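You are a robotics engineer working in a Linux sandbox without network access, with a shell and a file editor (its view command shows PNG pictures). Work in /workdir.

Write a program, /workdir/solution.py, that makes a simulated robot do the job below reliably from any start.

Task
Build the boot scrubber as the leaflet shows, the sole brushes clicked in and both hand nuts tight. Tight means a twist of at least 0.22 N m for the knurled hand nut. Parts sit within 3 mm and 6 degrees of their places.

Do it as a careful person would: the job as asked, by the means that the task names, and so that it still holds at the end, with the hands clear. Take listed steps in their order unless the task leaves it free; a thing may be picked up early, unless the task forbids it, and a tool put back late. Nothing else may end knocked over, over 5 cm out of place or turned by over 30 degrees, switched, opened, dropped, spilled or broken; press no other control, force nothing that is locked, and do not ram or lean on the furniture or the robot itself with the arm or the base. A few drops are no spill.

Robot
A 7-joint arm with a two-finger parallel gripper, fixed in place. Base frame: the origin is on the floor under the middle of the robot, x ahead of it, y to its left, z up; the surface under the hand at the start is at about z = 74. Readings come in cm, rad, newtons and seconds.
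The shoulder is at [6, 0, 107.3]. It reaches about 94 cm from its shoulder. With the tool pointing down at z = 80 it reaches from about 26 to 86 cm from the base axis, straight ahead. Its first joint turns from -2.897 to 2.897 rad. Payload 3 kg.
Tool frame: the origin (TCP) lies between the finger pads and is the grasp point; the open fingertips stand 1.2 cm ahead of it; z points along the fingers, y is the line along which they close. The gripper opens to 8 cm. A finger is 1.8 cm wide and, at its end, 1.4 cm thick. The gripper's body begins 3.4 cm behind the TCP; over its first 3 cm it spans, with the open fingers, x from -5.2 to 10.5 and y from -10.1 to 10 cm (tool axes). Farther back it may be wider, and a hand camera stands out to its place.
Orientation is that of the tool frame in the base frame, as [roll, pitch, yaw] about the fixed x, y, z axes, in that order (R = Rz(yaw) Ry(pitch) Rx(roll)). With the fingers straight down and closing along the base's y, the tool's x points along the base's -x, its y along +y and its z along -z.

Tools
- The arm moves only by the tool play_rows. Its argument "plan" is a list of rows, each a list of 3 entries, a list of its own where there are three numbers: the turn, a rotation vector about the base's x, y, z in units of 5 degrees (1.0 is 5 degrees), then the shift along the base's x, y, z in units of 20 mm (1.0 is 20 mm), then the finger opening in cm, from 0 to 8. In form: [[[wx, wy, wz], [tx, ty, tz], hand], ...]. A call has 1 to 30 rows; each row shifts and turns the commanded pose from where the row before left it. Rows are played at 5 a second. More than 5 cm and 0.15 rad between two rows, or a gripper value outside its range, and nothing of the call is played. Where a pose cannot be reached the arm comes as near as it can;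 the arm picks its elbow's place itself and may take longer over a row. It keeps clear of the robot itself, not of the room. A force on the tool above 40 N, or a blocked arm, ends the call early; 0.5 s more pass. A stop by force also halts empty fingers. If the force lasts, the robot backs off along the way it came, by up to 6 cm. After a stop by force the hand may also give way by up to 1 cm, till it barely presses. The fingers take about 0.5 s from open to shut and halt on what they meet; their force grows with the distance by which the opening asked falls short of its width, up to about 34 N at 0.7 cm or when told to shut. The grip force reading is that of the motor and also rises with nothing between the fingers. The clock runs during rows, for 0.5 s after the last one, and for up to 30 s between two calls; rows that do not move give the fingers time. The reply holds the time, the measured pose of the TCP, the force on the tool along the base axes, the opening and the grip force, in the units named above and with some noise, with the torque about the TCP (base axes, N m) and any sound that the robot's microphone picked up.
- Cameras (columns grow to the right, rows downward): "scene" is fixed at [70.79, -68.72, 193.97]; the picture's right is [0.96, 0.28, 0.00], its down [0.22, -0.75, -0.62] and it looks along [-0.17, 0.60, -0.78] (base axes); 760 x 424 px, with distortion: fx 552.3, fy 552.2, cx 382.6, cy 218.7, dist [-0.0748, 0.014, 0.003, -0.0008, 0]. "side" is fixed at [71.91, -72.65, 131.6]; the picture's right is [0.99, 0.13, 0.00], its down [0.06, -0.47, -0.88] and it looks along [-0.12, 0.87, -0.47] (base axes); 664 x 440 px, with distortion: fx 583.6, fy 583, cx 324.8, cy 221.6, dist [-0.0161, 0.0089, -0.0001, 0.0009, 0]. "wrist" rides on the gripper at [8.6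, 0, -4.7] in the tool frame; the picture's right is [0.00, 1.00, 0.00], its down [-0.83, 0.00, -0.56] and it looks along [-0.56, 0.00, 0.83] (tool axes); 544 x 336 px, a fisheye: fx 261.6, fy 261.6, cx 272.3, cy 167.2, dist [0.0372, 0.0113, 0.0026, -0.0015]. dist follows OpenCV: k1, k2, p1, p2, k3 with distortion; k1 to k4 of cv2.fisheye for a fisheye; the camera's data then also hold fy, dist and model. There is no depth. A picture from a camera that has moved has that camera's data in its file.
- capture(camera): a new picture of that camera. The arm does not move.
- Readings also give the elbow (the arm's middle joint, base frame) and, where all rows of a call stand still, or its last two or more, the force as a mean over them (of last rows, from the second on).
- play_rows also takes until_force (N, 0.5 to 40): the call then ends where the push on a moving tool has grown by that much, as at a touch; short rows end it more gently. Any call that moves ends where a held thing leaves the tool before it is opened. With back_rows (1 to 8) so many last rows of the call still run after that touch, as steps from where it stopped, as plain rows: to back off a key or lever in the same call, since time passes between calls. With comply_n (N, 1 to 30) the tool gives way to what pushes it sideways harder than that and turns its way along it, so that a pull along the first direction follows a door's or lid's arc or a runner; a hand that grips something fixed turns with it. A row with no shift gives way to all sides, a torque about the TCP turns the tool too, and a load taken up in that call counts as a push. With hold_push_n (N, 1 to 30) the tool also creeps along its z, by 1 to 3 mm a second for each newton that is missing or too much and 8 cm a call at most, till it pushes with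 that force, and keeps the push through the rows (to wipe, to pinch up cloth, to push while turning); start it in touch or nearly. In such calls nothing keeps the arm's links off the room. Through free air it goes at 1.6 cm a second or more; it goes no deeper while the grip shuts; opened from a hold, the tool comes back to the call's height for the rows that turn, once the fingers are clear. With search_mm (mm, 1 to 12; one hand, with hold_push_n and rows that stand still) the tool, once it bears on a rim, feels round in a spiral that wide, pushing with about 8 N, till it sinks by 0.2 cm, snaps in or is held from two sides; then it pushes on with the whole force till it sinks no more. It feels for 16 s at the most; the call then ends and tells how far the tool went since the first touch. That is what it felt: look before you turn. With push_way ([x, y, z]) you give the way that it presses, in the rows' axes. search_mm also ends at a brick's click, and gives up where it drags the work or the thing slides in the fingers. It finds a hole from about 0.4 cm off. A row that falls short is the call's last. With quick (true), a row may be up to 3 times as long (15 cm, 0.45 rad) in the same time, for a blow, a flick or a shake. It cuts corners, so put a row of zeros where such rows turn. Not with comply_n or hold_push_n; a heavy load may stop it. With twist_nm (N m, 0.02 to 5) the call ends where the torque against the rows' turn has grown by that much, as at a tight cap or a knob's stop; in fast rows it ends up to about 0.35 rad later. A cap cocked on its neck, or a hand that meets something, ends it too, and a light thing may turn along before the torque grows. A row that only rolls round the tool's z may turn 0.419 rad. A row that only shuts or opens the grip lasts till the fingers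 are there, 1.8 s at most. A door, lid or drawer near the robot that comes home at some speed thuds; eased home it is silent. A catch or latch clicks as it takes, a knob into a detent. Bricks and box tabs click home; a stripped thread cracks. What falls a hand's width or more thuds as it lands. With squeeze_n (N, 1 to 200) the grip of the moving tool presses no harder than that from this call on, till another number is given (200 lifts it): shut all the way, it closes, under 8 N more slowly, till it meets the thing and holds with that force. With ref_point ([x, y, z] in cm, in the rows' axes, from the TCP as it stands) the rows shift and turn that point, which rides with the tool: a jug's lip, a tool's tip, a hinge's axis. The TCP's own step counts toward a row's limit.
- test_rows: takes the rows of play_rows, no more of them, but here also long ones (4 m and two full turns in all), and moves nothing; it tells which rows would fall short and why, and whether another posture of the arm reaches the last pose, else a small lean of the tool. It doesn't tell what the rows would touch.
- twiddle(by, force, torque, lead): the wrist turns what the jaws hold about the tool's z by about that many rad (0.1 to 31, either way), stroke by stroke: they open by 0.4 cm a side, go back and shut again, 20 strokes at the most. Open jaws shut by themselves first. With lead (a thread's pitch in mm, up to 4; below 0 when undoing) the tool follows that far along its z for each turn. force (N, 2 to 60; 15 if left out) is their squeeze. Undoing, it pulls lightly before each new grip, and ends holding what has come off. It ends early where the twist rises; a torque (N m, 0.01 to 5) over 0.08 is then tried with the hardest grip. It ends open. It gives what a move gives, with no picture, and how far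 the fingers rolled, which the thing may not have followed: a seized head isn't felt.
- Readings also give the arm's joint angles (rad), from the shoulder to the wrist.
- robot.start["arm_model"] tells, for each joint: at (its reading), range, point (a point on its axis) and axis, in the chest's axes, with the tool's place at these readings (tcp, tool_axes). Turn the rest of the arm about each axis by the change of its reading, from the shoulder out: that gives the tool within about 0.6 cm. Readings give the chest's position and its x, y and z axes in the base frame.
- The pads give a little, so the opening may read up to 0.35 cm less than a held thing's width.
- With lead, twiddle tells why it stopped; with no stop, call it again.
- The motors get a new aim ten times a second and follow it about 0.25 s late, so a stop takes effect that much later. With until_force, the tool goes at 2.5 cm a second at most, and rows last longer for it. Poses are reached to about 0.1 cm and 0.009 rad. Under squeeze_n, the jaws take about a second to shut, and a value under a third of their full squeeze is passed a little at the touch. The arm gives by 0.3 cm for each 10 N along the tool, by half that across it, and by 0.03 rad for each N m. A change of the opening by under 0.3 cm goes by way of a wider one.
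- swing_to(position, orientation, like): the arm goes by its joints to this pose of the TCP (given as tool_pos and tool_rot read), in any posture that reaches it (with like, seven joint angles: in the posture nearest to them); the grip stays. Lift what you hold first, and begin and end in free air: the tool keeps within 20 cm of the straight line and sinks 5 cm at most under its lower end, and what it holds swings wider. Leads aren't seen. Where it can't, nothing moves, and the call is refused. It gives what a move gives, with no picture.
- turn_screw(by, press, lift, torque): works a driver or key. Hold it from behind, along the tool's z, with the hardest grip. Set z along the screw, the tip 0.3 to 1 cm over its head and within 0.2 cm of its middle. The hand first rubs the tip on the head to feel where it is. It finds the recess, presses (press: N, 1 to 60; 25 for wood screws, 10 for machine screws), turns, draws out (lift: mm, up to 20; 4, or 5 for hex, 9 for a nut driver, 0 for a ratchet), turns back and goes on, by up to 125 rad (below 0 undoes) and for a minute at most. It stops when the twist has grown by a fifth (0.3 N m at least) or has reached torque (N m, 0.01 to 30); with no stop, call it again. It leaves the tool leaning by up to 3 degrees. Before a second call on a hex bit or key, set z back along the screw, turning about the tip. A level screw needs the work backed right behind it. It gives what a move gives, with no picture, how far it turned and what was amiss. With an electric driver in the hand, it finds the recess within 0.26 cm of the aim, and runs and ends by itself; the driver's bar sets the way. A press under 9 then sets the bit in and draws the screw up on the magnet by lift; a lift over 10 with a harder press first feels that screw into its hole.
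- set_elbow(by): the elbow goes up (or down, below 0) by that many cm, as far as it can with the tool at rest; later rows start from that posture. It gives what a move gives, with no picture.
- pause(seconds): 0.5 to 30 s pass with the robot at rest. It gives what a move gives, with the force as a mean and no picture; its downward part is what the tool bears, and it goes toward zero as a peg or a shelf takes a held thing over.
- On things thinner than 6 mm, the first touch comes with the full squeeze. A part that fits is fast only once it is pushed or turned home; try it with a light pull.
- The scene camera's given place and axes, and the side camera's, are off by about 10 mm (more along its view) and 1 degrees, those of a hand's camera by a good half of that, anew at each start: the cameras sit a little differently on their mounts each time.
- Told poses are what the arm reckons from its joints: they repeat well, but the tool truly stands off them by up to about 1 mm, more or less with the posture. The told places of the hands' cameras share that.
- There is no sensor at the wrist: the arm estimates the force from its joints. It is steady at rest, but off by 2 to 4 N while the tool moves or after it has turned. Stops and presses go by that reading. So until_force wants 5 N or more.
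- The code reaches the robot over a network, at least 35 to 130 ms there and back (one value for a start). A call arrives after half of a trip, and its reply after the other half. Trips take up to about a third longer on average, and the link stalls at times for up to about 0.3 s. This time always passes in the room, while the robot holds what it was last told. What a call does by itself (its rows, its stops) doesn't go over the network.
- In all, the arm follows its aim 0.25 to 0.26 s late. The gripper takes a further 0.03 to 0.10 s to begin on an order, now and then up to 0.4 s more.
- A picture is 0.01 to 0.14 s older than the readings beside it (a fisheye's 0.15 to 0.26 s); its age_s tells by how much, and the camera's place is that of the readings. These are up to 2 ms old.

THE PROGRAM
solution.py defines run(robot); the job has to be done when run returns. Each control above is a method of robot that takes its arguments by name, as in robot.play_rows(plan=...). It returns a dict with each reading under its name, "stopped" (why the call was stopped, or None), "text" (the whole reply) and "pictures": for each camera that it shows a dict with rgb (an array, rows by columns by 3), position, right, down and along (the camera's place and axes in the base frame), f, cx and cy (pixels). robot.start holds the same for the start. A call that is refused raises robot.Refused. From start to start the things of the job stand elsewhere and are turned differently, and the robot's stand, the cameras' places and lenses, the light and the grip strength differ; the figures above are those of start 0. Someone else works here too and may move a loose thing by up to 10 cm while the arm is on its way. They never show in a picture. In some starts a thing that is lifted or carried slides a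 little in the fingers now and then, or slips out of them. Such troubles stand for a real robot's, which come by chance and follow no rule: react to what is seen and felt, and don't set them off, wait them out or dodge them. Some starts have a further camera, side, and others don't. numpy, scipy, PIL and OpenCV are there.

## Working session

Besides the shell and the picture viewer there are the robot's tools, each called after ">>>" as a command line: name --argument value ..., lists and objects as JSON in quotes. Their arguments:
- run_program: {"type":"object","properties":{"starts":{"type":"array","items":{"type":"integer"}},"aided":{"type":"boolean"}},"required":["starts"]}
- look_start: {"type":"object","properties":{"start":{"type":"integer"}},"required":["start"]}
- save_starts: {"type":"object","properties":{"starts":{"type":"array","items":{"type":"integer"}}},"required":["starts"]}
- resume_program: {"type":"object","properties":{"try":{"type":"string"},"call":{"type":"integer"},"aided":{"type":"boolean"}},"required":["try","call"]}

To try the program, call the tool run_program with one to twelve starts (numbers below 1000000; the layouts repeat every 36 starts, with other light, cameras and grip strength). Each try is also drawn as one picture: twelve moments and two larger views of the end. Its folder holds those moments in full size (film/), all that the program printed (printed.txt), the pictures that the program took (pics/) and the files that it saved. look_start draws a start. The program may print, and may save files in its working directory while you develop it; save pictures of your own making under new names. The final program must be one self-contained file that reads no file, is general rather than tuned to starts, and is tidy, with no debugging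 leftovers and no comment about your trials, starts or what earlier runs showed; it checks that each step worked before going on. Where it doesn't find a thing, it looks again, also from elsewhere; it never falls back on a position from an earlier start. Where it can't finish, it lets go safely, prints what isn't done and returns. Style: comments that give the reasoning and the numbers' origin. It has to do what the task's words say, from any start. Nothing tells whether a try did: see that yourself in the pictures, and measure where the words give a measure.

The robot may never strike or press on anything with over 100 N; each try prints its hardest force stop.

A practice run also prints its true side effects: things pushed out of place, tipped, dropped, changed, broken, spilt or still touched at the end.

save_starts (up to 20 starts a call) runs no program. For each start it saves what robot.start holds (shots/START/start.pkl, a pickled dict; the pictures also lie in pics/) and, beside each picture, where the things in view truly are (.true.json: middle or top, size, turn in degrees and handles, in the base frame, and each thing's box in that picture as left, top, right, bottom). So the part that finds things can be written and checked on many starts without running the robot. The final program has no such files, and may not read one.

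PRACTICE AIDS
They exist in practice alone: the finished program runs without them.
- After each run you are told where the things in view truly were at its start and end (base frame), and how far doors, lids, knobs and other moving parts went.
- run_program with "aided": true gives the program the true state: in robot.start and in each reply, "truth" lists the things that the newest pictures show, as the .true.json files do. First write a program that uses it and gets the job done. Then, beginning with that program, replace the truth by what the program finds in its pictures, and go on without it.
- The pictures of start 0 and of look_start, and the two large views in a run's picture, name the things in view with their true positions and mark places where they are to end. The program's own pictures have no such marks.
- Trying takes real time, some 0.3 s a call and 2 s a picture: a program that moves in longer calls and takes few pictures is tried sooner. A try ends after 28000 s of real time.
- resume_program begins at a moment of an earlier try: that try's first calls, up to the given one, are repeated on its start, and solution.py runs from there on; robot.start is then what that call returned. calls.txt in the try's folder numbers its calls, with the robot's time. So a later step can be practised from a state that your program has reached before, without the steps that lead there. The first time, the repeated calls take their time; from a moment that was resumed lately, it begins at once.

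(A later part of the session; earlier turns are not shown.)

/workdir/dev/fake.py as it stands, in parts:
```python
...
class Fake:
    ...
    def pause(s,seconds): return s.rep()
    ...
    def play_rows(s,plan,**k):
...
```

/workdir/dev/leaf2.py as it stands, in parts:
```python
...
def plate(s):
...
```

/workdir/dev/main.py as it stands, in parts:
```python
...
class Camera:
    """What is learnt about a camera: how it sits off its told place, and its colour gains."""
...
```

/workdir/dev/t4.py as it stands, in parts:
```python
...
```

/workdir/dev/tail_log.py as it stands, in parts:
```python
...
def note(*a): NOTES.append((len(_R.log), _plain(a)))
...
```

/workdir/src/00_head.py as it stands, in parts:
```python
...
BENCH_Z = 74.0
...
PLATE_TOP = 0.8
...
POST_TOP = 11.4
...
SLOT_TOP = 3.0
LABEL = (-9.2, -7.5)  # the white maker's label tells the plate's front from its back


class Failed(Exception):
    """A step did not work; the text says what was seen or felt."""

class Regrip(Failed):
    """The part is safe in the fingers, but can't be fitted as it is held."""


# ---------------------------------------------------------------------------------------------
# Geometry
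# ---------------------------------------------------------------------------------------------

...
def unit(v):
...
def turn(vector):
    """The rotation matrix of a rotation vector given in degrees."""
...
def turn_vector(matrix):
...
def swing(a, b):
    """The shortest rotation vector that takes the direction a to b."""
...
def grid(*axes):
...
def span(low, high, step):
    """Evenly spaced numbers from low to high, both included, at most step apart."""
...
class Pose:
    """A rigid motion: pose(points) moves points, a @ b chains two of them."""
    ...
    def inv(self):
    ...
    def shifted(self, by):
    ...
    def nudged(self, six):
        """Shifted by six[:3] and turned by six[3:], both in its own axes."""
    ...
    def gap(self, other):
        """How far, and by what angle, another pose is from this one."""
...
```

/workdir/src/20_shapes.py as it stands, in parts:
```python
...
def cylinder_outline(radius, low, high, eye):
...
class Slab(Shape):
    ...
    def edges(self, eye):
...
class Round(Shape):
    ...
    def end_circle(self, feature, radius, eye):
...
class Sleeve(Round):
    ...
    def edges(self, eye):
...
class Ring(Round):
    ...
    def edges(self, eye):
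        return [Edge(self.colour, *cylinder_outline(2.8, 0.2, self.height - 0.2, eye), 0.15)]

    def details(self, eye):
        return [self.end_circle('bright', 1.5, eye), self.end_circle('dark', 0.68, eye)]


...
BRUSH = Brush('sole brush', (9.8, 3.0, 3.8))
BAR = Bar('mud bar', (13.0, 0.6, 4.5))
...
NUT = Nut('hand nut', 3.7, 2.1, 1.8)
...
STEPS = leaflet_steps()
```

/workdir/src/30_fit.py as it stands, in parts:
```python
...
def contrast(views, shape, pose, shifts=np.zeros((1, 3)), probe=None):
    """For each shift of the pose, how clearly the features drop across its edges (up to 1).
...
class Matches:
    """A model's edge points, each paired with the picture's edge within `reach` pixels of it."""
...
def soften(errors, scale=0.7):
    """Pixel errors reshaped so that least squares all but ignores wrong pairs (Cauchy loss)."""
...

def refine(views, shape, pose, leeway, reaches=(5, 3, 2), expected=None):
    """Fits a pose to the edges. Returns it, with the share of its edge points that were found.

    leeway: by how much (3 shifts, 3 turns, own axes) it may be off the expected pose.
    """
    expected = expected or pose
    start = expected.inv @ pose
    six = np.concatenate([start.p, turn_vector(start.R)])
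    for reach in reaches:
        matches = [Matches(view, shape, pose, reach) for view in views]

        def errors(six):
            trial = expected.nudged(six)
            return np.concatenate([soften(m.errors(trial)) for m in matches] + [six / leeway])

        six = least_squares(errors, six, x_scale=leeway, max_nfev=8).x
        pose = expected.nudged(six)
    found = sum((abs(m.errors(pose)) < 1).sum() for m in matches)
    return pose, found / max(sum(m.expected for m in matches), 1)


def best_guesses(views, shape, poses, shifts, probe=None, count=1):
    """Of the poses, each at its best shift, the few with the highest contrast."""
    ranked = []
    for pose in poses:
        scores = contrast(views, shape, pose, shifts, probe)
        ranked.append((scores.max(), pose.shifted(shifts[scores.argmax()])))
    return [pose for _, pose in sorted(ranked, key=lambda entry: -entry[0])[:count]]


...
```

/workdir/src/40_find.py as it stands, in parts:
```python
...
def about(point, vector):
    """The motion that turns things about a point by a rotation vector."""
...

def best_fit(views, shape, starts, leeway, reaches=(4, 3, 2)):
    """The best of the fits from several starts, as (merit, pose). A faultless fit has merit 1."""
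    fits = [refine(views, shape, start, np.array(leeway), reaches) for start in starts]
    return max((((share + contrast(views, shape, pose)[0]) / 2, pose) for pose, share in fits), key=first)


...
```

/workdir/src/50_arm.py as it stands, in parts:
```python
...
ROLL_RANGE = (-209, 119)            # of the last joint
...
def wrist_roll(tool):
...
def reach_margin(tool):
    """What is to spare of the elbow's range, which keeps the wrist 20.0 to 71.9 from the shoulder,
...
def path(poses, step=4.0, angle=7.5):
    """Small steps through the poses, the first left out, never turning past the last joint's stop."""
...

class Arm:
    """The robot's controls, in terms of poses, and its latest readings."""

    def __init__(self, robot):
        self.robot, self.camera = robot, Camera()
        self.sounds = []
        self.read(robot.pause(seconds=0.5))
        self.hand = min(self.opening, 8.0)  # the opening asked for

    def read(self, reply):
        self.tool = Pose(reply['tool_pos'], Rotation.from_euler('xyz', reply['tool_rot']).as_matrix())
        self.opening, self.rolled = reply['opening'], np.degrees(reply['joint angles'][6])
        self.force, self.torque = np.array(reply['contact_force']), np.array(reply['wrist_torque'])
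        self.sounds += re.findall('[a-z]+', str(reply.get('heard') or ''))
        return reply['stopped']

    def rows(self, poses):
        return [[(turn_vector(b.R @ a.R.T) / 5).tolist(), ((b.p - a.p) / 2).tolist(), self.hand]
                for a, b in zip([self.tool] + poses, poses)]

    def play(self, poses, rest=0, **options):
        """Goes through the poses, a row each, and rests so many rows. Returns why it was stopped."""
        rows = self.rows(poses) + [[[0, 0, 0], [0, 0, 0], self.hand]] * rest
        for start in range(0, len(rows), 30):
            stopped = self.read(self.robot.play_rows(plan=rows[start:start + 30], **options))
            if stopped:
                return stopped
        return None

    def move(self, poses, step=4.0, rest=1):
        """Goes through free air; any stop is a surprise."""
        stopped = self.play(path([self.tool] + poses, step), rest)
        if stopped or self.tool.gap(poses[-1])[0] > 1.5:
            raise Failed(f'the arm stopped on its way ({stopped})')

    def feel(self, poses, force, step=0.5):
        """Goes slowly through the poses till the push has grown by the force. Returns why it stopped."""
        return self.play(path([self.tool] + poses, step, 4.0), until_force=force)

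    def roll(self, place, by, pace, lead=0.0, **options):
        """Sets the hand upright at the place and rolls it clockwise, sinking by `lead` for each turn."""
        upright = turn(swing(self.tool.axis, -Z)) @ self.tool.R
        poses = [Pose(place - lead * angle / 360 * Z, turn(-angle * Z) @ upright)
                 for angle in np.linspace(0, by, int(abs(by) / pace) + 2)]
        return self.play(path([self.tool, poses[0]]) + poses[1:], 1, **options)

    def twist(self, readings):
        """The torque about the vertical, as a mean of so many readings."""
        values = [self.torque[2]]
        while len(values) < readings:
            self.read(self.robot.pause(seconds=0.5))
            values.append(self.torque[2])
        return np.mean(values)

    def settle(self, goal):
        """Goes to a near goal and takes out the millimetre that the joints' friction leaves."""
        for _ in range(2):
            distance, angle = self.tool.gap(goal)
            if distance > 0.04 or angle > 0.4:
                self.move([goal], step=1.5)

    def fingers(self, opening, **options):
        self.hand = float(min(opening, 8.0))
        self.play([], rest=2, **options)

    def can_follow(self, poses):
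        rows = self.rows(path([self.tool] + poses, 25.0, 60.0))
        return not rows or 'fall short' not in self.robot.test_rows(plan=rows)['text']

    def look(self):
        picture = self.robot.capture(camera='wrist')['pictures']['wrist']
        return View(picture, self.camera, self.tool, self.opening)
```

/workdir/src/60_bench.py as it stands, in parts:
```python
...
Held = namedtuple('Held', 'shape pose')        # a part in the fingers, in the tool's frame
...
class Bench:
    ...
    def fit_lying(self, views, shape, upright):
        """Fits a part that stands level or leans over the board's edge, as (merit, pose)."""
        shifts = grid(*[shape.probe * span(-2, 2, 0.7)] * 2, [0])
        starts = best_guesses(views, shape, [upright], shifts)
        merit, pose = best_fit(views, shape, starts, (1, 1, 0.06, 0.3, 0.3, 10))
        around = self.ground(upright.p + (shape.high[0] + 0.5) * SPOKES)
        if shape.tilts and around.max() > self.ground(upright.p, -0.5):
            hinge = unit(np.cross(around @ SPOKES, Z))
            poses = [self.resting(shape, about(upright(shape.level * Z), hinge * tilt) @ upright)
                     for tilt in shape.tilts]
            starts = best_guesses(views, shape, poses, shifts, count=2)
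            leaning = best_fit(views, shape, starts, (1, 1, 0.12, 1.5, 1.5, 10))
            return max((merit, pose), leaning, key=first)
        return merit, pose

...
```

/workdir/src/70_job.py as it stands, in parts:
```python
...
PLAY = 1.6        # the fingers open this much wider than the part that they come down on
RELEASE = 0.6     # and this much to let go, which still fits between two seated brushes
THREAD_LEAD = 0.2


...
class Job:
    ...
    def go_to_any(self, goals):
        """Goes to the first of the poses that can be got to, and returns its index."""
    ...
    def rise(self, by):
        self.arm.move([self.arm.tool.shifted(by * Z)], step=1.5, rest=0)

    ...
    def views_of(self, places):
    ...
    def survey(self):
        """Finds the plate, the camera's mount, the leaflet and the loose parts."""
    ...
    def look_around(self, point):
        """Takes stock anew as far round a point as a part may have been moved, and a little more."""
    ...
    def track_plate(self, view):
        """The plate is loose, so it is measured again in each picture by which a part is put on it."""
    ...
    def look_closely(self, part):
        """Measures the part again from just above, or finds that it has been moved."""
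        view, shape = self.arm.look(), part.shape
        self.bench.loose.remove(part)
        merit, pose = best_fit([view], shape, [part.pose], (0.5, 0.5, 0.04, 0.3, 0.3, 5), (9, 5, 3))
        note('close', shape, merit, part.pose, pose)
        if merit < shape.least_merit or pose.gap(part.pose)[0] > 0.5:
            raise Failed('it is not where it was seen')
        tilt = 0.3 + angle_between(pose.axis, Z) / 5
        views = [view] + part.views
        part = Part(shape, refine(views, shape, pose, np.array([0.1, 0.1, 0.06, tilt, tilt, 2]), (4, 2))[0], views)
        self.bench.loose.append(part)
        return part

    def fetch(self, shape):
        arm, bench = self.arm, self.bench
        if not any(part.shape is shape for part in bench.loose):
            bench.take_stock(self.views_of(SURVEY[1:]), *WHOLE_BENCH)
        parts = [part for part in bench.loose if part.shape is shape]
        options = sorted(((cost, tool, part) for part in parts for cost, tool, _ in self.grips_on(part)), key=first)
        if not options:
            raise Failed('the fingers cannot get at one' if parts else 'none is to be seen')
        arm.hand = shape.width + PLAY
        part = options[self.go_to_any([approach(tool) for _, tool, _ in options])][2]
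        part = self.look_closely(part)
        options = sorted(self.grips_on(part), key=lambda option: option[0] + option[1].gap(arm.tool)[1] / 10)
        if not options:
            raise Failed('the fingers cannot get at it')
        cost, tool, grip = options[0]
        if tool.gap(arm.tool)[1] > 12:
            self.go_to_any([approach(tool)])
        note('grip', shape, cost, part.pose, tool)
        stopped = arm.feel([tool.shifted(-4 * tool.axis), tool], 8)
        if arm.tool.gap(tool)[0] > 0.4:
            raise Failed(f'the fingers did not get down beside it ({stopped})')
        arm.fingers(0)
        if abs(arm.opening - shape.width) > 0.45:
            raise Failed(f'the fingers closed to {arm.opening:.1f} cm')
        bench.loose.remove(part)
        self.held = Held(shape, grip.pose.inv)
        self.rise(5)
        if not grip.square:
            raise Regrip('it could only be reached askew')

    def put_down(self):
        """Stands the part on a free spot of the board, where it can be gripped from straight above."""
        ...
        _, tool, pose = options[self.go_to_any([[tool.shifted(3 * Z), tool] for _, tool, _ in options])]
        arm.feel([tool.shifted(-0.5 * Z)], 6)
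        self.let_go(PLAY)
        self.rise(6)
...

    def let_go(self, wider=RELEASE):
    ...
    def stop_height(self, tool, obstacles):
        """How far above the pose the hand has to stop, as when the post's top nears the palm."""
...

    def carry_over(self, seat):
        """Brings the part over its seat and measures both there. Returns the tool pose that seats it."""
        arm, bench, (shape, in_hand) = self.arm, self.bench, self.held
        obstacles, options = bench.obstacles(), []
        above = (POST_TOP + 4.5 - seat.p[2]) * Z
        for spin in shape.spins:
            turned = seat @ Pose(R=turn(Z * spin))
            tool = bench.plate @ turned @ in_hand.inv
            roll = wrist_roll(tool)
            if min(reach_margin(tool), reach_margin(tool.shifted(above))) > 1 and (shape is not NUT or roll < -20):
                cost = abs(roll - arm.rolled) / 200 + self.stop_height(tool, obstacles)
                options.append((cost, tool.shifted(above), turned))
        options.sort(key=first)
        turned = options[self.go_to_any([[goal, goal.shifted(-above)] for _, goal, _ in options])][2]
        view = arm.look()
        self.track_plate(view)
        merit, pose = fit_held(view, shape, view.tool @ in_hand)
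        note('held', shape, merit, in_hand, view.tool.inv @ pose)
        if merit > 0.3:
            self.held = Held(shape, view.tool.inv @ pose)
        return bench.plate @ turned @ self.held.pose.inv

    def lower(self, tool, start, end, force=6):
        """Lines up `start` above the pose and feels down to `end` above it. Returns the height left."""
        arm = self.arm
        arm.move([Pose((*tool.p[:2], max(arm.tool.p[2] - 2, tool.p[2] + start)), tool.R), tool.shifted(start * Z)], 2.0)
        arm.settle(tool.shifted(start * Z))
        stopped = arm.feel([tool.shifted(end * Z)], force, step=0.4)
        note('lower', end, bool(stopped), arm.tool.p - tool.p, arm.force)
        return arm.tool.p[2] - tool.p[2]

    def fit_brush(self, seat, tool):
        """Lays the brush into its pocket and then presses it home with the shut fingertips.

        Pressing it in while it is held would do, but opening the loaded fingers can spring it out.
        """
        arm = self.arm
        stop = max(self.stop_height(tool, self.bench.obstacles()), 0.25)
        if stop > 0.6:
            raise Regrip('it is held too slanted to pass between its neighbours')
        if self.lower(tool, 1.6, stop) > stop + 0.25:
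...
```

View /workdir/runs/013_start23/film.png

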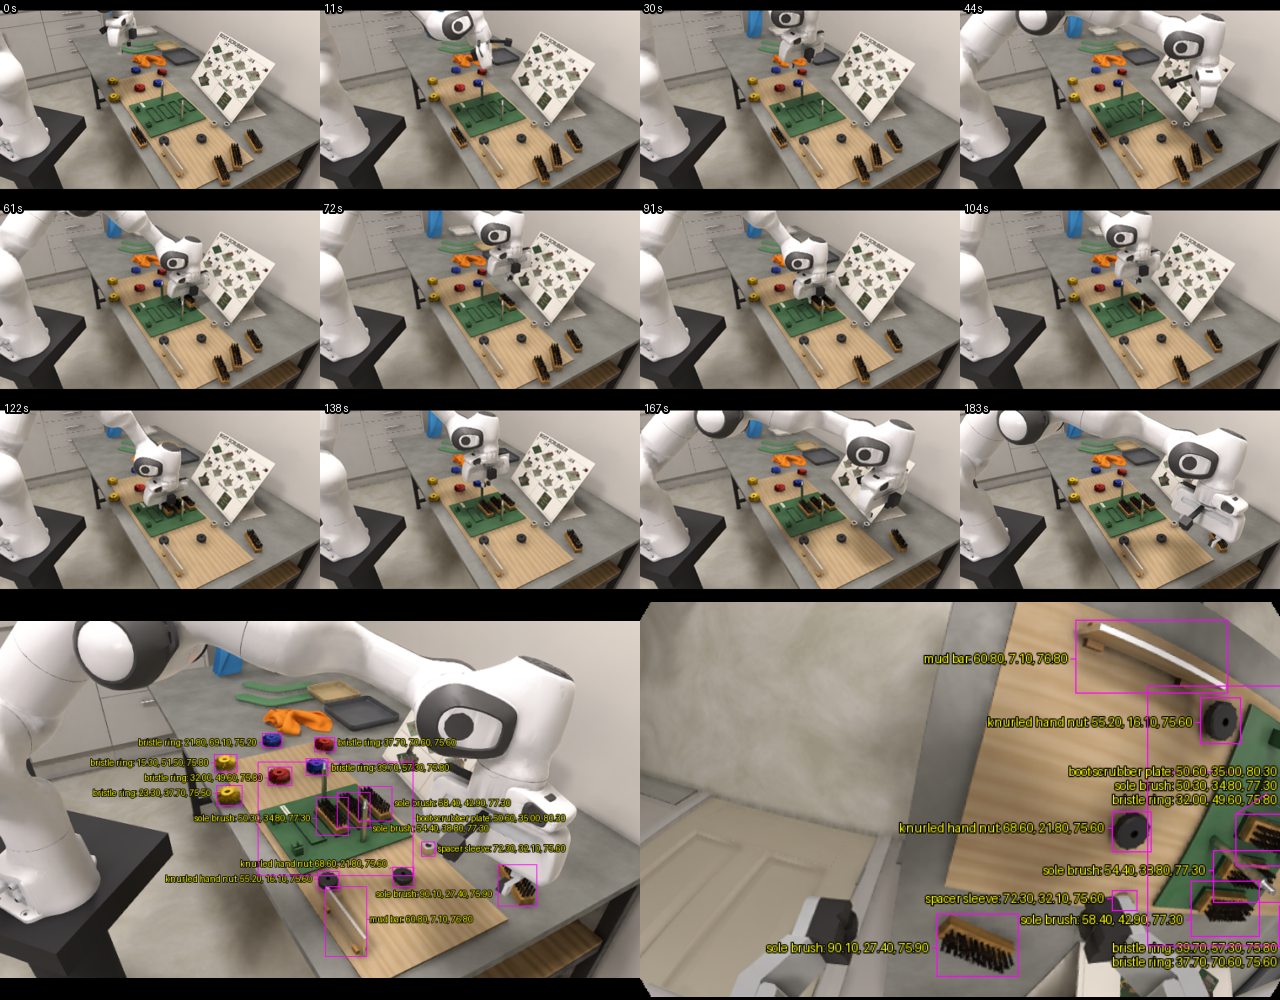

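```bash
cd /workdir && cat > dev/ed.py <<'E'
import re
def sub(f,a,b,n=1):
    p='/workdir/src/'+f; s=open(p).read(); assert s.count(a)>=1,(f,a); assert n==0 or s.count(a)==n,(f,a,s.count(a)); open(p,'w').write(s.replace(a,b))
def between(f,a,z,b):
    """replace from a up to (not including) z; z None = end"""
    p='/workdir/src/'+f; s=open(p).read(); i=s.index(a); j=len(s) if z is None else s.index(z,i+1); open(p,'w').write(s[:i]+b+s[j:])
E
cat > /tmp/e1.py <<'E'
import sys; sys.path.insert(0,'/workdir/dev')
from ed import *
sub('00_head.py',"LABEL = (-9.2, -7.5)  # the white maker's label tells the plate's front from its back\n","")
sub('00_head.py','''class Regrip(Failed):
    """The part is safe in the fingers, but can't be fitted as it is held."""
''','''class Regrip(Failed):
    """The part is safe in the fingers, but can't be fitted as it is held."""


class GiveUp(Exception):
    """Trying again would not help."""
''')
sub('20_shapes.py',"cylinder_outline(2.8, 0.2","cylinder_outline(2.77, 0.2")
sub('20_shapes.py',"self.end_circle('bright', 1.5, eye), self.end_circle('dark', 0.68, eye)","self.end_circle('bright', 1.59, eye), self.end_circle('dark', 0.65, eye)")
between('30_fit.py','def refine(','def best_guesses','''def refine(views, shape, pose, leeway, reaches=(5, 3, 2), frame=None):
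    """Fits a pose to the edges. Returns it, with the share of its edge points that were found.

    leeway: by how much it may be off, as 3 shifts and 3 turns in its own axes or in the frame's.
    """
    frame, leeway, six = frame or pose, np.maximum(leeway, 1e-4), np.zeros(6)
    within = frame.inv @ pose
    for reach in reaches:
        matches = [Matches(view, shape, pose, reach) for view in views]

        def errors(six):
            trial = frame.nudged(six * leeway) @ within
            return np.concatenate([soften(m.errors(trial)) for m in matches] + [six])

        six = least_squares(errors, six, max_nfev=8).x
        pose = frame.nudged(six * leeway) @ within
    found = sum((abs(m.errors(pose)) < 1).sum() for m in matches)
    return pose, found / max(sum(m.expected for m in matches), 1)


''')
between('40_find.py','def best_fit(',None,'''def best_fit(views, shape, starts, leeway, reaches=(4, 3, 2), frame=None):
    """The best of the fits from several starts, as (merit, pose). A faultless fit has merit 1."""
    fits = [refine(views, shape, start, leeway, reaches, frame) for start in starts]
    return max((((share + contrast(views, shape, pose)[0]) / 2, pose) for pose, share in fits), key=first)


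def fit_held(view, shape, expected):
    """The part in the fingers as it was gripped, as (merit, pose).

    The fingers close up to 2 mm off their middle, which the picture shows well. One picture tells
    little about depth, so only a shift along the fingers is allowed besides.
    """
    shifts = grid([0], span(-0.2, 0.2, 0.2), span(-0.3, 0.9, 0.15)) @ view.tool.R.T
    starts = [expected] + best_guesses([view], shape, [expected], shifts, shape.probe / 2)
    return best_fit([view], shape, starts, (0, 0.2, 0.2, 0, 0, 0), (10, 6, 3), view.tool)


def fit_slid(view, shape, expected):
    """The part in the fingers if it has slid or turned between the pads, as (merit, pose)."""
    tool = view.tool
    poses = [about(tool.p, tool.R[:, 1] * pitch) @ expected for pitch in range(-24, 25, 6)]
    shifts = grid(span(-1.4, 1.4, 0.2), [0], span(-0.6, 1.0, 0.2)) @ tool.R.T
    starts = [expected] + best_guesses([view], shape, poses, shifts, shape.probe / 2, count=3)
    return best_fit([view], shape, starts, (0.4, 0.1, 0.3, 0, 4, 0), (10, 6, 3), tool)


''')
between('50_arm.py','class Arm:','    def can_follow','''class Arm:
    """The robot's controls, in terms of poses, and its latest readings.

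    Rows count from the commanded pose, which isn't told and differs from the measured one while
    something pushes on the hand. So it is reckoned along here, as `aim`.
    """

    def __init__(self, robot):
        self.robot, self.camera = robot, Camera()
        self.sounds = []
        self.read(robot.pause(seconds=0.5))
        self.aim, self.hand = self.tool, min(self.opening, 8.0)  # the pose and opening asked for

    def read(self, reply):
        self.tool = Pose(reply['tool_pos'], Rotation.from_euler('xyz', reply['tool_rot']).as_matrix())
        self.opening, self.rolled = reply['opening'], np.degrees(reply['joint angles'][6])
        self.force, self.torque = np.array(reply['contact_force']), np.array(reply['wrist_torque'])
        self.sounds += re.findall('[a-z]+', str(reply.get('heard') or ''))
        return reply['stopped']

    def rows(self, poses):
        return [[(turn_vector(b.R @ a.R.T) / 5).tolist(), ((b.p - a.p) / 2).tolist(), self.hand]
                for a, b in zip([self.aim] + poses, poses)]

    def play(self, poses, rest=0, **options):
        """Goes through the poses, a row each, and rests so many rows. Returns why it was stopped."""
        poses = poses + ([self.aim] + poses)[-1:] * rest
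        for start in range(0, len(poses), 30):
            part = poses[start:start + 30]
            stopped = self.read(self.robot.play_rows(plan=self.rows(part), **options))
            self.aim = self.tool if stopped else part[-1]
            if stopped:
                return stopped
        return None

    def move(self, poses, step=4.0, rest=1):
        """Goes through free air; any stop is a surprise."""
        stopped = self.play(path([self.aim] + poses, step), rest)
        # Unloaded, the hand is at its aim but for the joints' friction, so this stops any drift.
        self.aim = Pose((self.aim.p + self.tool.p) / 2, self.tool.R)
        if stopped or self.tool.gap(poses[-1])[0] > 1.5:
            self.aim = self.tool
            raise Failed(f'the arm stopped on its way ({stopped})')

    def settle(self, goal):
        """Takes out the millimetre by which the joints' friction may leave the hand off its goal."""
        if self.tool.gap(goal)[0] > 0.08:
            self.play([self.aim.shifted(0.7 * (goal.p - self.tool.p))], 1)

    def feel(self, shift, force, step=0.5):
        """Shifts the hand slowly till the push has grown by the force. Returns why it stopped."""
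        start, way = self.aim, unit(shift)
        stopped = self.play(path([start, start.shifted(shift)], step), until_force=force)
        if stopped and "row's line" in stopped:
            self.aim = start.shifted(way * (way @ (self.tool.p - start.p)))
        return stopped

    def search(self, width):
        """Bears lightly on a rim and feels round for the hole, by up to so many cm."""
        self.play([], rest=4, hold_push_n=6, search_mm=10 * width, push_way=[0, 0, -1])
        self.aim = self.tool

    def roll(self, place, by, lead=0.0):
        """Sets the hand upright at the place and rolls it clockwise, sinking by `lead` for each turn."""
        upright = turn(swing(self.aim.axis, -Z)) @ self.aim.R
        poses = [Pose(place - lead * angle / 360 * Z, turn(-angle * Z) @ upright)
                 for angle in np.linspace(0, by, int(abs(by) / 23) + 2)]  # a row may roll 24 degrees
        stopped = self.play(path([self.aim, poses[0]]) + poses[1:])
        if stopped:
            raise Failed(f'the wrist stopped as it turned ({stopped})')

    def twist(self, readings):
        """The torque about the vertical, as a mean of so many readings."""
        values = [self.torque[2]]
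        while len(values) < readings:
            self.read(self.robot.pause(seconds=0.5))
            values.append(self.torque[2])
        return np.mean(values)

    def fingers(self, opening, squeeze=200):
        self.hand = float(min(opening, 8.0))
        self.play([], rest=2, squeeze_n=squeeze)

''')
sub('50_arm.py',"path([self.tool] + poses, 25.0, 60.0)","path([self.aim] + poses, 25.0, 60.0)")
sub('60_bench.py',"(1, 1, 0.06, 0.3, 0.3, 10)","(1, 1, 0.02, 0.3, 0.3, 10)")
J='70_job.py'
sub(J,"THREAD_LEAD = 0.2\n","THREAD_LEAD = 0.125  # M8\nTIGHT = 0.32      # N m: the 0.22 asked for, and three times the noise of the measured twist\n")
sub(J,"self.arm.move([self.arm.tool.shifted(by * Z)], step=1.5, rest=0)","self.arm.move([self.arm.tool.shifted(max(by, 0) * Z)], step=1.5)")
sub(J,"np.array([0.1, 0.1, 0.06, tilt, tilt, 2])","(0.1, 0.1, tilt / 20, tilt, tilt, 2)")
between(J,"        stopped = arm.feel([tool.shifted(-4","    def put_down","""        arm.move([tool.shifted(-4 * tool.axis)], step=1.5, rest=0)
        stopped = arm.feel(4 * tool.axis, 8)
        if arm.tool.gap(tool)[0] > 0.4:
            raise Failed(f'the fingers did not get down beside it ({stopped})')
        arm.fingers(0)
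        if not -0.8 < arm.opening - shape.width < 0.45:  # bristles are narrower than their block
            raise Failed(f'the fingers closed to {arm.opening:.1f} cm')
        bench.loose.remove(part)
        self.held = Held(shape, grip.pose.inv.shifted(arm.tool.inv(tool.p) * [1, 0, 1]))
        self.rise(5)
        if not grip.square:
            raise Regrip('it could only be reached askew')

""")
sub(J,"arm.feel([tool.shifted(-0.5 * Z)], 6)","arm.feel(-3.8 * Z, 6)")
between(J,"    def carry_over(",None,'''    def carry_over(self, seat):
        """Brings the part over its seat and measures both there. Returns the tool pose that seats it."""
        arm, bench, (shape, in_hand) = self.arm, self.bench, self.held
        obstacles, options = bench.obstacles(), []
        tip = POST_TOP - seat.p[2]
        above = (tip + 4.5) * Z
        for spin in shape.spins:
            turned = seat @ Pose(R=turn(Z * spin))
            tool = bench.plate @ turned @ in_hand.inv
            if min(reach_margin(tool), reach_margin(tool.shifted(above))) > 1:
                stop = self.stop_height(tool, obstacles)
                if stop < max(tip - 1.5 if isinstance(shape, Round) else 0, 0.6):
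                    options.append((abs(wrist_roll(tool) - arm.rolled) / 200 + stop, tool, turned))
        if not options:
            raise Regrip('the hand would have no room at its place')
        options.sort(key=first)
        turned = options[self.go_to_any([[tool.shifted(above), tool] for _, tool, _ in options])][2]
        view = arm.look()
        self.track_plate(view)
        merit, pose = fit_held(view, shape, view.tool @ in_hand)
        note('held', shape, merit, in_hand, view.tool.inv @ pose)
        if merit > 0.25:
            self.held = Held(shape, view.tool.inv @ pose)
        return bench.plate @ turned @ self.held.pose.inv

    def lower(self, tool, rim, inside, end, force=7):
        """Lowers the part into or onto its seat, down to `end`.

        The heights count from the seating pose. Off its mark, the part would stop at `rim`; it has
        entered once it is below `inside`.
        """
        arm, start = self.arm, tool.shifted((rim + 0.8) * Z)
        arm.move([Pose((*tool.p[:2], max(arm.tool.p[2] - 2, start.p[2])), tool.R), start], 2.0)
        arm.settle(start)
        stopped = arm.feel((end - rim - 0.8) * Z, force, step=0.4)
        note('lower', end, bool(stopped), arm.tool.p - tool.p, arm.force)
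        if arm.tool.p[2] - tool.p[2] > inside:
            arm.search(0.5)
            note('search', arm.tool.p - tool.p, arm.force)
        if arm.tool.p[2] - tool.p[2] > inside:
            raise Regrip('it did not find its way in')

    def place(self, shape, seat):
        tool = self.carry_over(seat)
        stop, tip = self.stop_height(tool, self.bench.obstacles()), POST_TOP - seat.p[2]
        if shape is BRUSH:
            self.lower(tool, 0.9, max(stop, 0.25) + 0.3, max(stop, 0.25))
        elif shape is BAR:
            self.lower(tool, SLOT_TOP - PLATE_TOP, 0.25, -0.4, 9)
        elif shape is NUT:
            self.lower(tool, tip, tip - 0.4, tip - 0.8, 9)
        else:
            self.lower(tool, tip, tip - 0.9, stop + 0.25)
        self.arm.sounds.clear()
        self.let_go(RELEASE if shape is BRUSH else PLAY)

    def click_in(self, seat):
        """Presses the brush home with the shut fingertips.

        Pressing it in while it is held would do, but opening the loaded fingers can spring it out.
        """
        arm = self.arm
        upright = turn(swing(arm.tool.axis, -Z)) @ arm.tool.R
        top = Pose((self.bench.plate @ seat)((0, 0, BRUSH.height + 1.2)), upright)
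        self.rise(4)
        arm.hand = 1.0
        for along in (0, 2.5, -2.5):
            spot = top.shifted(along * self.bench.plate.R[:, 0])
            arm.move([spot.shifted(1.2 * Z)], rest=2)
            arm.feel(-1.8 * Z, 14, step=0.25)
            note('press', list(arm.sounds), arm.tool.p - spot.p, arm.force)
            arm.move([spot.shifted(1.2 * Z)], step=0.6, rest=0)
            if arm.sounds[-1:] == ['snap']:
                return
        raise Failed('it did not click in')

    def screw_down(self, seat):
        """Runs the nut down its thread, a little over five and a half turns, and tightens it."""
        # At this height the pads cover the knurled head all the way down.
        centre = (self.bench.plate @ seat)((0, 0, 2.2))
        for strokes in (8, 1, 1, 1, 1, 2, 2, 2):
            for _ in range(strokes):
                centre = self.stroke(centre)
            if self.tighten(centre) >= TIGHT:
                self.sweep(centre)
                return
        raise GiveUp('a hand nut does not get tight')

    def grip_nut(self, centre, squeeze):
        """Grips the nut with the wrist wound back. Returns the place to which it has drawn the hand."""
        arm = self.arm
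        arm.roll(centre, ROLL_RANGE[0] + 20 - arm.rolled)
        arm.fingers(0, squeeze)
        if abs(arm.opening - NUT.width) > 0.45:
            raise Failed('it is not on its post')
        return np.array([*arm.tool.p[:2], centre[2]])

    def stroke(self, centre):
        """Three quarters of a turn with a grip so light that it slips once the nut is down.

        The nut centres the hand along the fingers' closing line, which at the end lies across
        that of the start. Following it keeps side loads off the loose plate. Returns the centre.
        """
        arm = self.arm
        arm.roll(self.grip_nut(centre, 14), 270, THREAD_LEAD)
        force, before = arm.force, centre
        centre = np.array([*arm.tool.p[:2], centre[2]])
        arm.fingers(NUT.width + PLAY)
        note('stroke', centre - before, force - arm.force)
        return centre

    def tighten(self, centre):
        """Turns the nut on in small steps with the full grip. Returns the twist that it withstood.

        The torque reading drifts as the wrist rolls, so the twist is taken as the drop in that
        reading when the fingers let go, with the wrist at rest.
        """
        arm = self.arm
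        place = self.grip_nut(centre, 200)
        loaded = slack = arm.twist(3)
        for _ in range(12):
            arm.roll(place, 4)
            loaded = arm.twist(4 if arm.torque[2] - slack > TIGHT else 1)
            if loaded - slack > TIGHT + 0.06:
                break
        arm.fingers(NUT.width + PLAY)
        twist = loaded - arm.twist(4)
        note('tighten', loaded - slack, twist)
        return twist

    def sweep(self, centre):
        place = self.grip_nut(centre, 200)
        for _ in range(14):
            self.arm.roll(place, 4)
        self.arm.fingers(NUT.width + PLAY)

    def check(self, shape, seat):
        """Draws the hand back and looks whether the part is in its place, if need be twice."""
        pose = self.bench.plate @ seat
        self.rise(max(3, self.bench.plate.p[2] + POST_TOP + 4 - self.arm.tool.p[2]))
        for views in (lambda: [self.arm.look()], lambda: self.views_of([(*seat.p[:2], 28, 0, 10)])):
            merit, seen = best_fit(views(), shape, [pose], (0.1, 0.1, 0.5, 0, 0, 0), (6, 4, 2))
            note('check', shape, pose, merit, seen.p - pose.p)
            if merit > 0.27 and seen.gap(pose)[0] < 0.9:
                return
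        raise Failed('it is not to be seen in its place')

    def fit(self, shape, seat):
        trouble = None
        for _ in range(7):
            try:
                if trouble:
                    self.recover(trouble)
                if not self.held:
                    self.fetch(shape)
                self.place(shape, seat)
                if shape is BRUSH:
                    self.click_in(seat)
                if shape is NUT:
                    self.screw_down(seat)
                self.check(shape, seat)
                self.bench.fitted.append((shape, seat))
                return
            except Failed as why:
                print(f'Trouble with a {shape.name}: {why}.')
                note('trouble', shape, str(why))
                trouble = why
        raise GiveUp(f'a {shape.name} could not be fitted')

    def recover(self, trouble):
        """Frees the hand, and finds out how things lie if the part isn't in it."""
        arm, place = self.arm, self.arm.tool.p
        if self.held and arm.opening < self.held.shape.width - min(0.8, self.held.shape.width / 2):
            self.held = None
        if not self.held and arm.hand < arm.opening:
            arm.fingers(arm.opening + RELEASE)
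        self.rise(self.bench.plate.p[2] + POST_TOP + 5 - place[2])
        if not self.held:
            self.look_around(place)
        elif isinstance(trouble, Regrip):
            self.put_down()

    def withdraw(self):
        """Puts down what is held and takes the hand clear of the work."""
        if self.held:
            self.recover(Regrip())
        self.arm.fingers(8)
        self.rise(BENCH_Z + 26 - self.arm.tool.p[2])


def run(robot):
    job, left = Job(robot), list(STEPS)
    try:
        job.survey()
        while left:
            job.fit(*left[0])
            del left[0]
        print('The boot scrubber is built.')
    except (Failed, GiveUp, robot.Refused) as why:
        print(f'Stopped: {why}. Not fitted: {", ".join(shape.name for shape, _ in left)}.')
    try:
        job.withdraw()
    except (Failed, robot.Refused) as why:
        print(f'The hand could not be taken away: {why}.')
''')
E
python3 /tmp/e1.py && sh dev/build.sh dev/tail_log.py && cat dev/fake.py
```

```text
# kinematic dry run: survey pictures of a real run, then vision stubbed
from t4 import *
class Fake:
    Refused=RuntimeError
    def __init__(s): s.T=Pose([45,10,104],DOWN); s.o=8; s.t=0; s.n=0; s.job=None
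    def rep(s): return dict(tool_pos=s.T.p,tool_rot=Rotation.from_matrix(s.T.R).as_euler('xyz'),opening=s.o,**{'joint angles':[np.radians(wrist_roll(s.T))]*7},contact_force=[0,0,0],wrist_torque=[0,0,.5*(s.o<4)],stopped=None,heard='snap')
    def pause(s,seconds): return s.rep()
    def test_rows(s,plan): assert len(plan)<=30; return dict(text='ok')
    def capture(s,camera): return dict(pictures=dict(wrist=s.pic))
    def play_rows(s,plan,**k):
        assert 1<=len(plan)<=30; s.t+=.2*len(plan)+.6; s.n+=1
        for w,t,h in plan:
            w=np.array(w)*5; assert np.linalg.norm(t)*2<=5 and np.linalg.norm(w)<=(24 if np.hypot(*w[:2])<1e-6 else 8.59),(w,t)
            s.T=Pose(s.T.p+np.array(t)*2,turn(w)@s.T.R); s.o=max(h,s.w)
        return s.rep()
if __name__=='__main__':
  for run in sys.argv[1:]:
    s,vs,B=setup(run); B.leaflet=spot_leaflet(vs[:10],B.plate); B.take_stock(vs[:10],*WHOLE_BENCH)
    print('leaflet first view',B.plate.inv(spot_leaflet(vs[:1],B.plate).p),B.plate.inv(B.leaflet.p))
    R=Fake(); R.pic=vs[0].picture; J=Job(R); J.bench=B; J.look_around=lambda p:B.loose.append(Part(shp,Pose(p),[])); J.look_closely=lambda p:p; J.track_plate=lambda v:None; main.fit_held=lambda v,s,e:(1,e)
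    for shp,seat in STEPS:
        R.w=shp.width; main.NOTES.clear(); t=time.time()
        try: J.fit_one(shp,seat)
        except Failed as e: print(e); B.fitted.append((shp,seat))
        print(s,shp.name,round(R.t),round(time.time()-t,1),[(round(n[2],1),round(angle_between(n[4].axis,-Z)),round(wrist_roll(n[4]))) for n in main.NOTES if n[0]=='grip'],[n[1] for n in main.NOTES if n[0]=='lower'])
```

```bash
cd /workdir/dev && sed -i 's/try: J.fit_one(shp,seat)/try: J.fit(shp,seat)/; s/except Failed as e: print(e)/except GiveUp as e: print(e)/; s/J.track_plate=lambda v:None;/J.track_plate=lambda v:None; main.best_fit=lambda v,s,p,*a:(1,p[0]);/; s/wrist_torque=\[0,0,.5\*(s.o<4)\]/wrist_torque=[0,0,.5*(s.o<4)]/' fake.py && python3 fake.py 011_start9 2>&1 | cut -c1-110 | tail -22
```

```text
    try: J.fit(shp,seat)
         ~~~~~^^^^^^^^^^
  File "/workdir/dev/main.py", line 1373, in fit
    self.screw_down(seat)
    ~~~~~~~~~~~~~~~^^^^^^
  File "/workdir/dev/main.py", line 1298, in screw_down
    self.sweep(centre)
    ~~~~~~~~~~^^^^^^^^
  File "/workdir/dev/main.py", line 1345, in sweep
    place = self.grip_nut(centre, 200)
  File "/workdir/dev/main.py", line 1305, in grip_nut
    arm.roll(centre, ROLL_RANGE[0] + 20 - arm.rolled)
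    ~~~~~~~~^^^^^^^^^^^^^^^^^^^^^^^^^^^^^^^^^^^^^^^^^
  File "/workdir/dev/main.py", line 839, in roll
    stopped = self.play(path([self.aim, poses[0]]) + poses[1:])
  File "/workdir/dev/main.py", line 801, in play
    stopped = self.read(self.robot.play_rows(plan=self.rows(part), **options))
                        ~~~~~~~~~~~~~~~~~~~~^^^^^^^^^^^^^^^^^^^^^^^^^^^^^^^^^
  File "/workdir/dev/fake.py", line 13, in play_rows
    w=np.array(w)*5; assert np.linalg.norm(t)*2<=5 and np.linalg.norm(w)<=(24 if np.hypot(*w[:2])<1e-6 else 8.
                            ^^^^^^^^^^^^^^^^^^^^^^^^^^^^^^^^^^^^^^^^^^^^^^^^^^^^^^^^^^^^^^^^^^^^^^^^^^^^^^^^^^
AssertionError: (array([-0.,  0., 16.]), [0.0, 0.0, 0.0])
```

```bash
cd /workdir/dev && sed -i 's/<1e-6 else/<1e-3 else/' fake.py && python3 fake.py 011_start9 2>&1 | cut -c1-110 | tail -22
```

```text
leaflet first view [-6.33 33.41 12.67] [-6.44 33.33 12.76]
9 sole brush 25 1.1 [(0.0, 1, -20)] [0.25]
9 sole brush 50 1.0 [(0.0, 0, -120)] [0.25]
9 sole brush 75 1.0 [(1.6, 18, -138)] [0.5]
Trouble with a sole brush: the hand would have no room at its place.
9 sole brush 126 1.8 [(5.3, 46, 97), (0.0, 0, 5)] [0.25]
9 spacer sleeve 146 2.7 [(0.0, 0, -34)] [6.0]
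9 spacer sleeve 165 2.5 [(0.6, 10, -37)] [6.0]
9 red ring 186 1.6 [(0.0, 0, -34)] [3.75]
9 red ring 205 2.0 [(0.0, 0, -45)] [3.75]
9 blue ring 225 2.6 [(0.0, 0, -45)] [1.25]
9 blue ring 245 2.4 [(0.1, 10, -41)] [1.25]
9 yellow ring 264 2.5 [(0.1, 7, -44)] [0.25]
9 yellow ring 284 2.3 [(0.3, 9, -47)] [0.25]
9 hand nut 394 3.3 [(0.0, 0, -151)] [0.6000000000000003]
9 hand nut 506 2.3 [(0.0, 0, -55)] [0.6000000000000003]
9 mud bar 525 0.6 [(0.0, 0, -138)] [-0.4]
```

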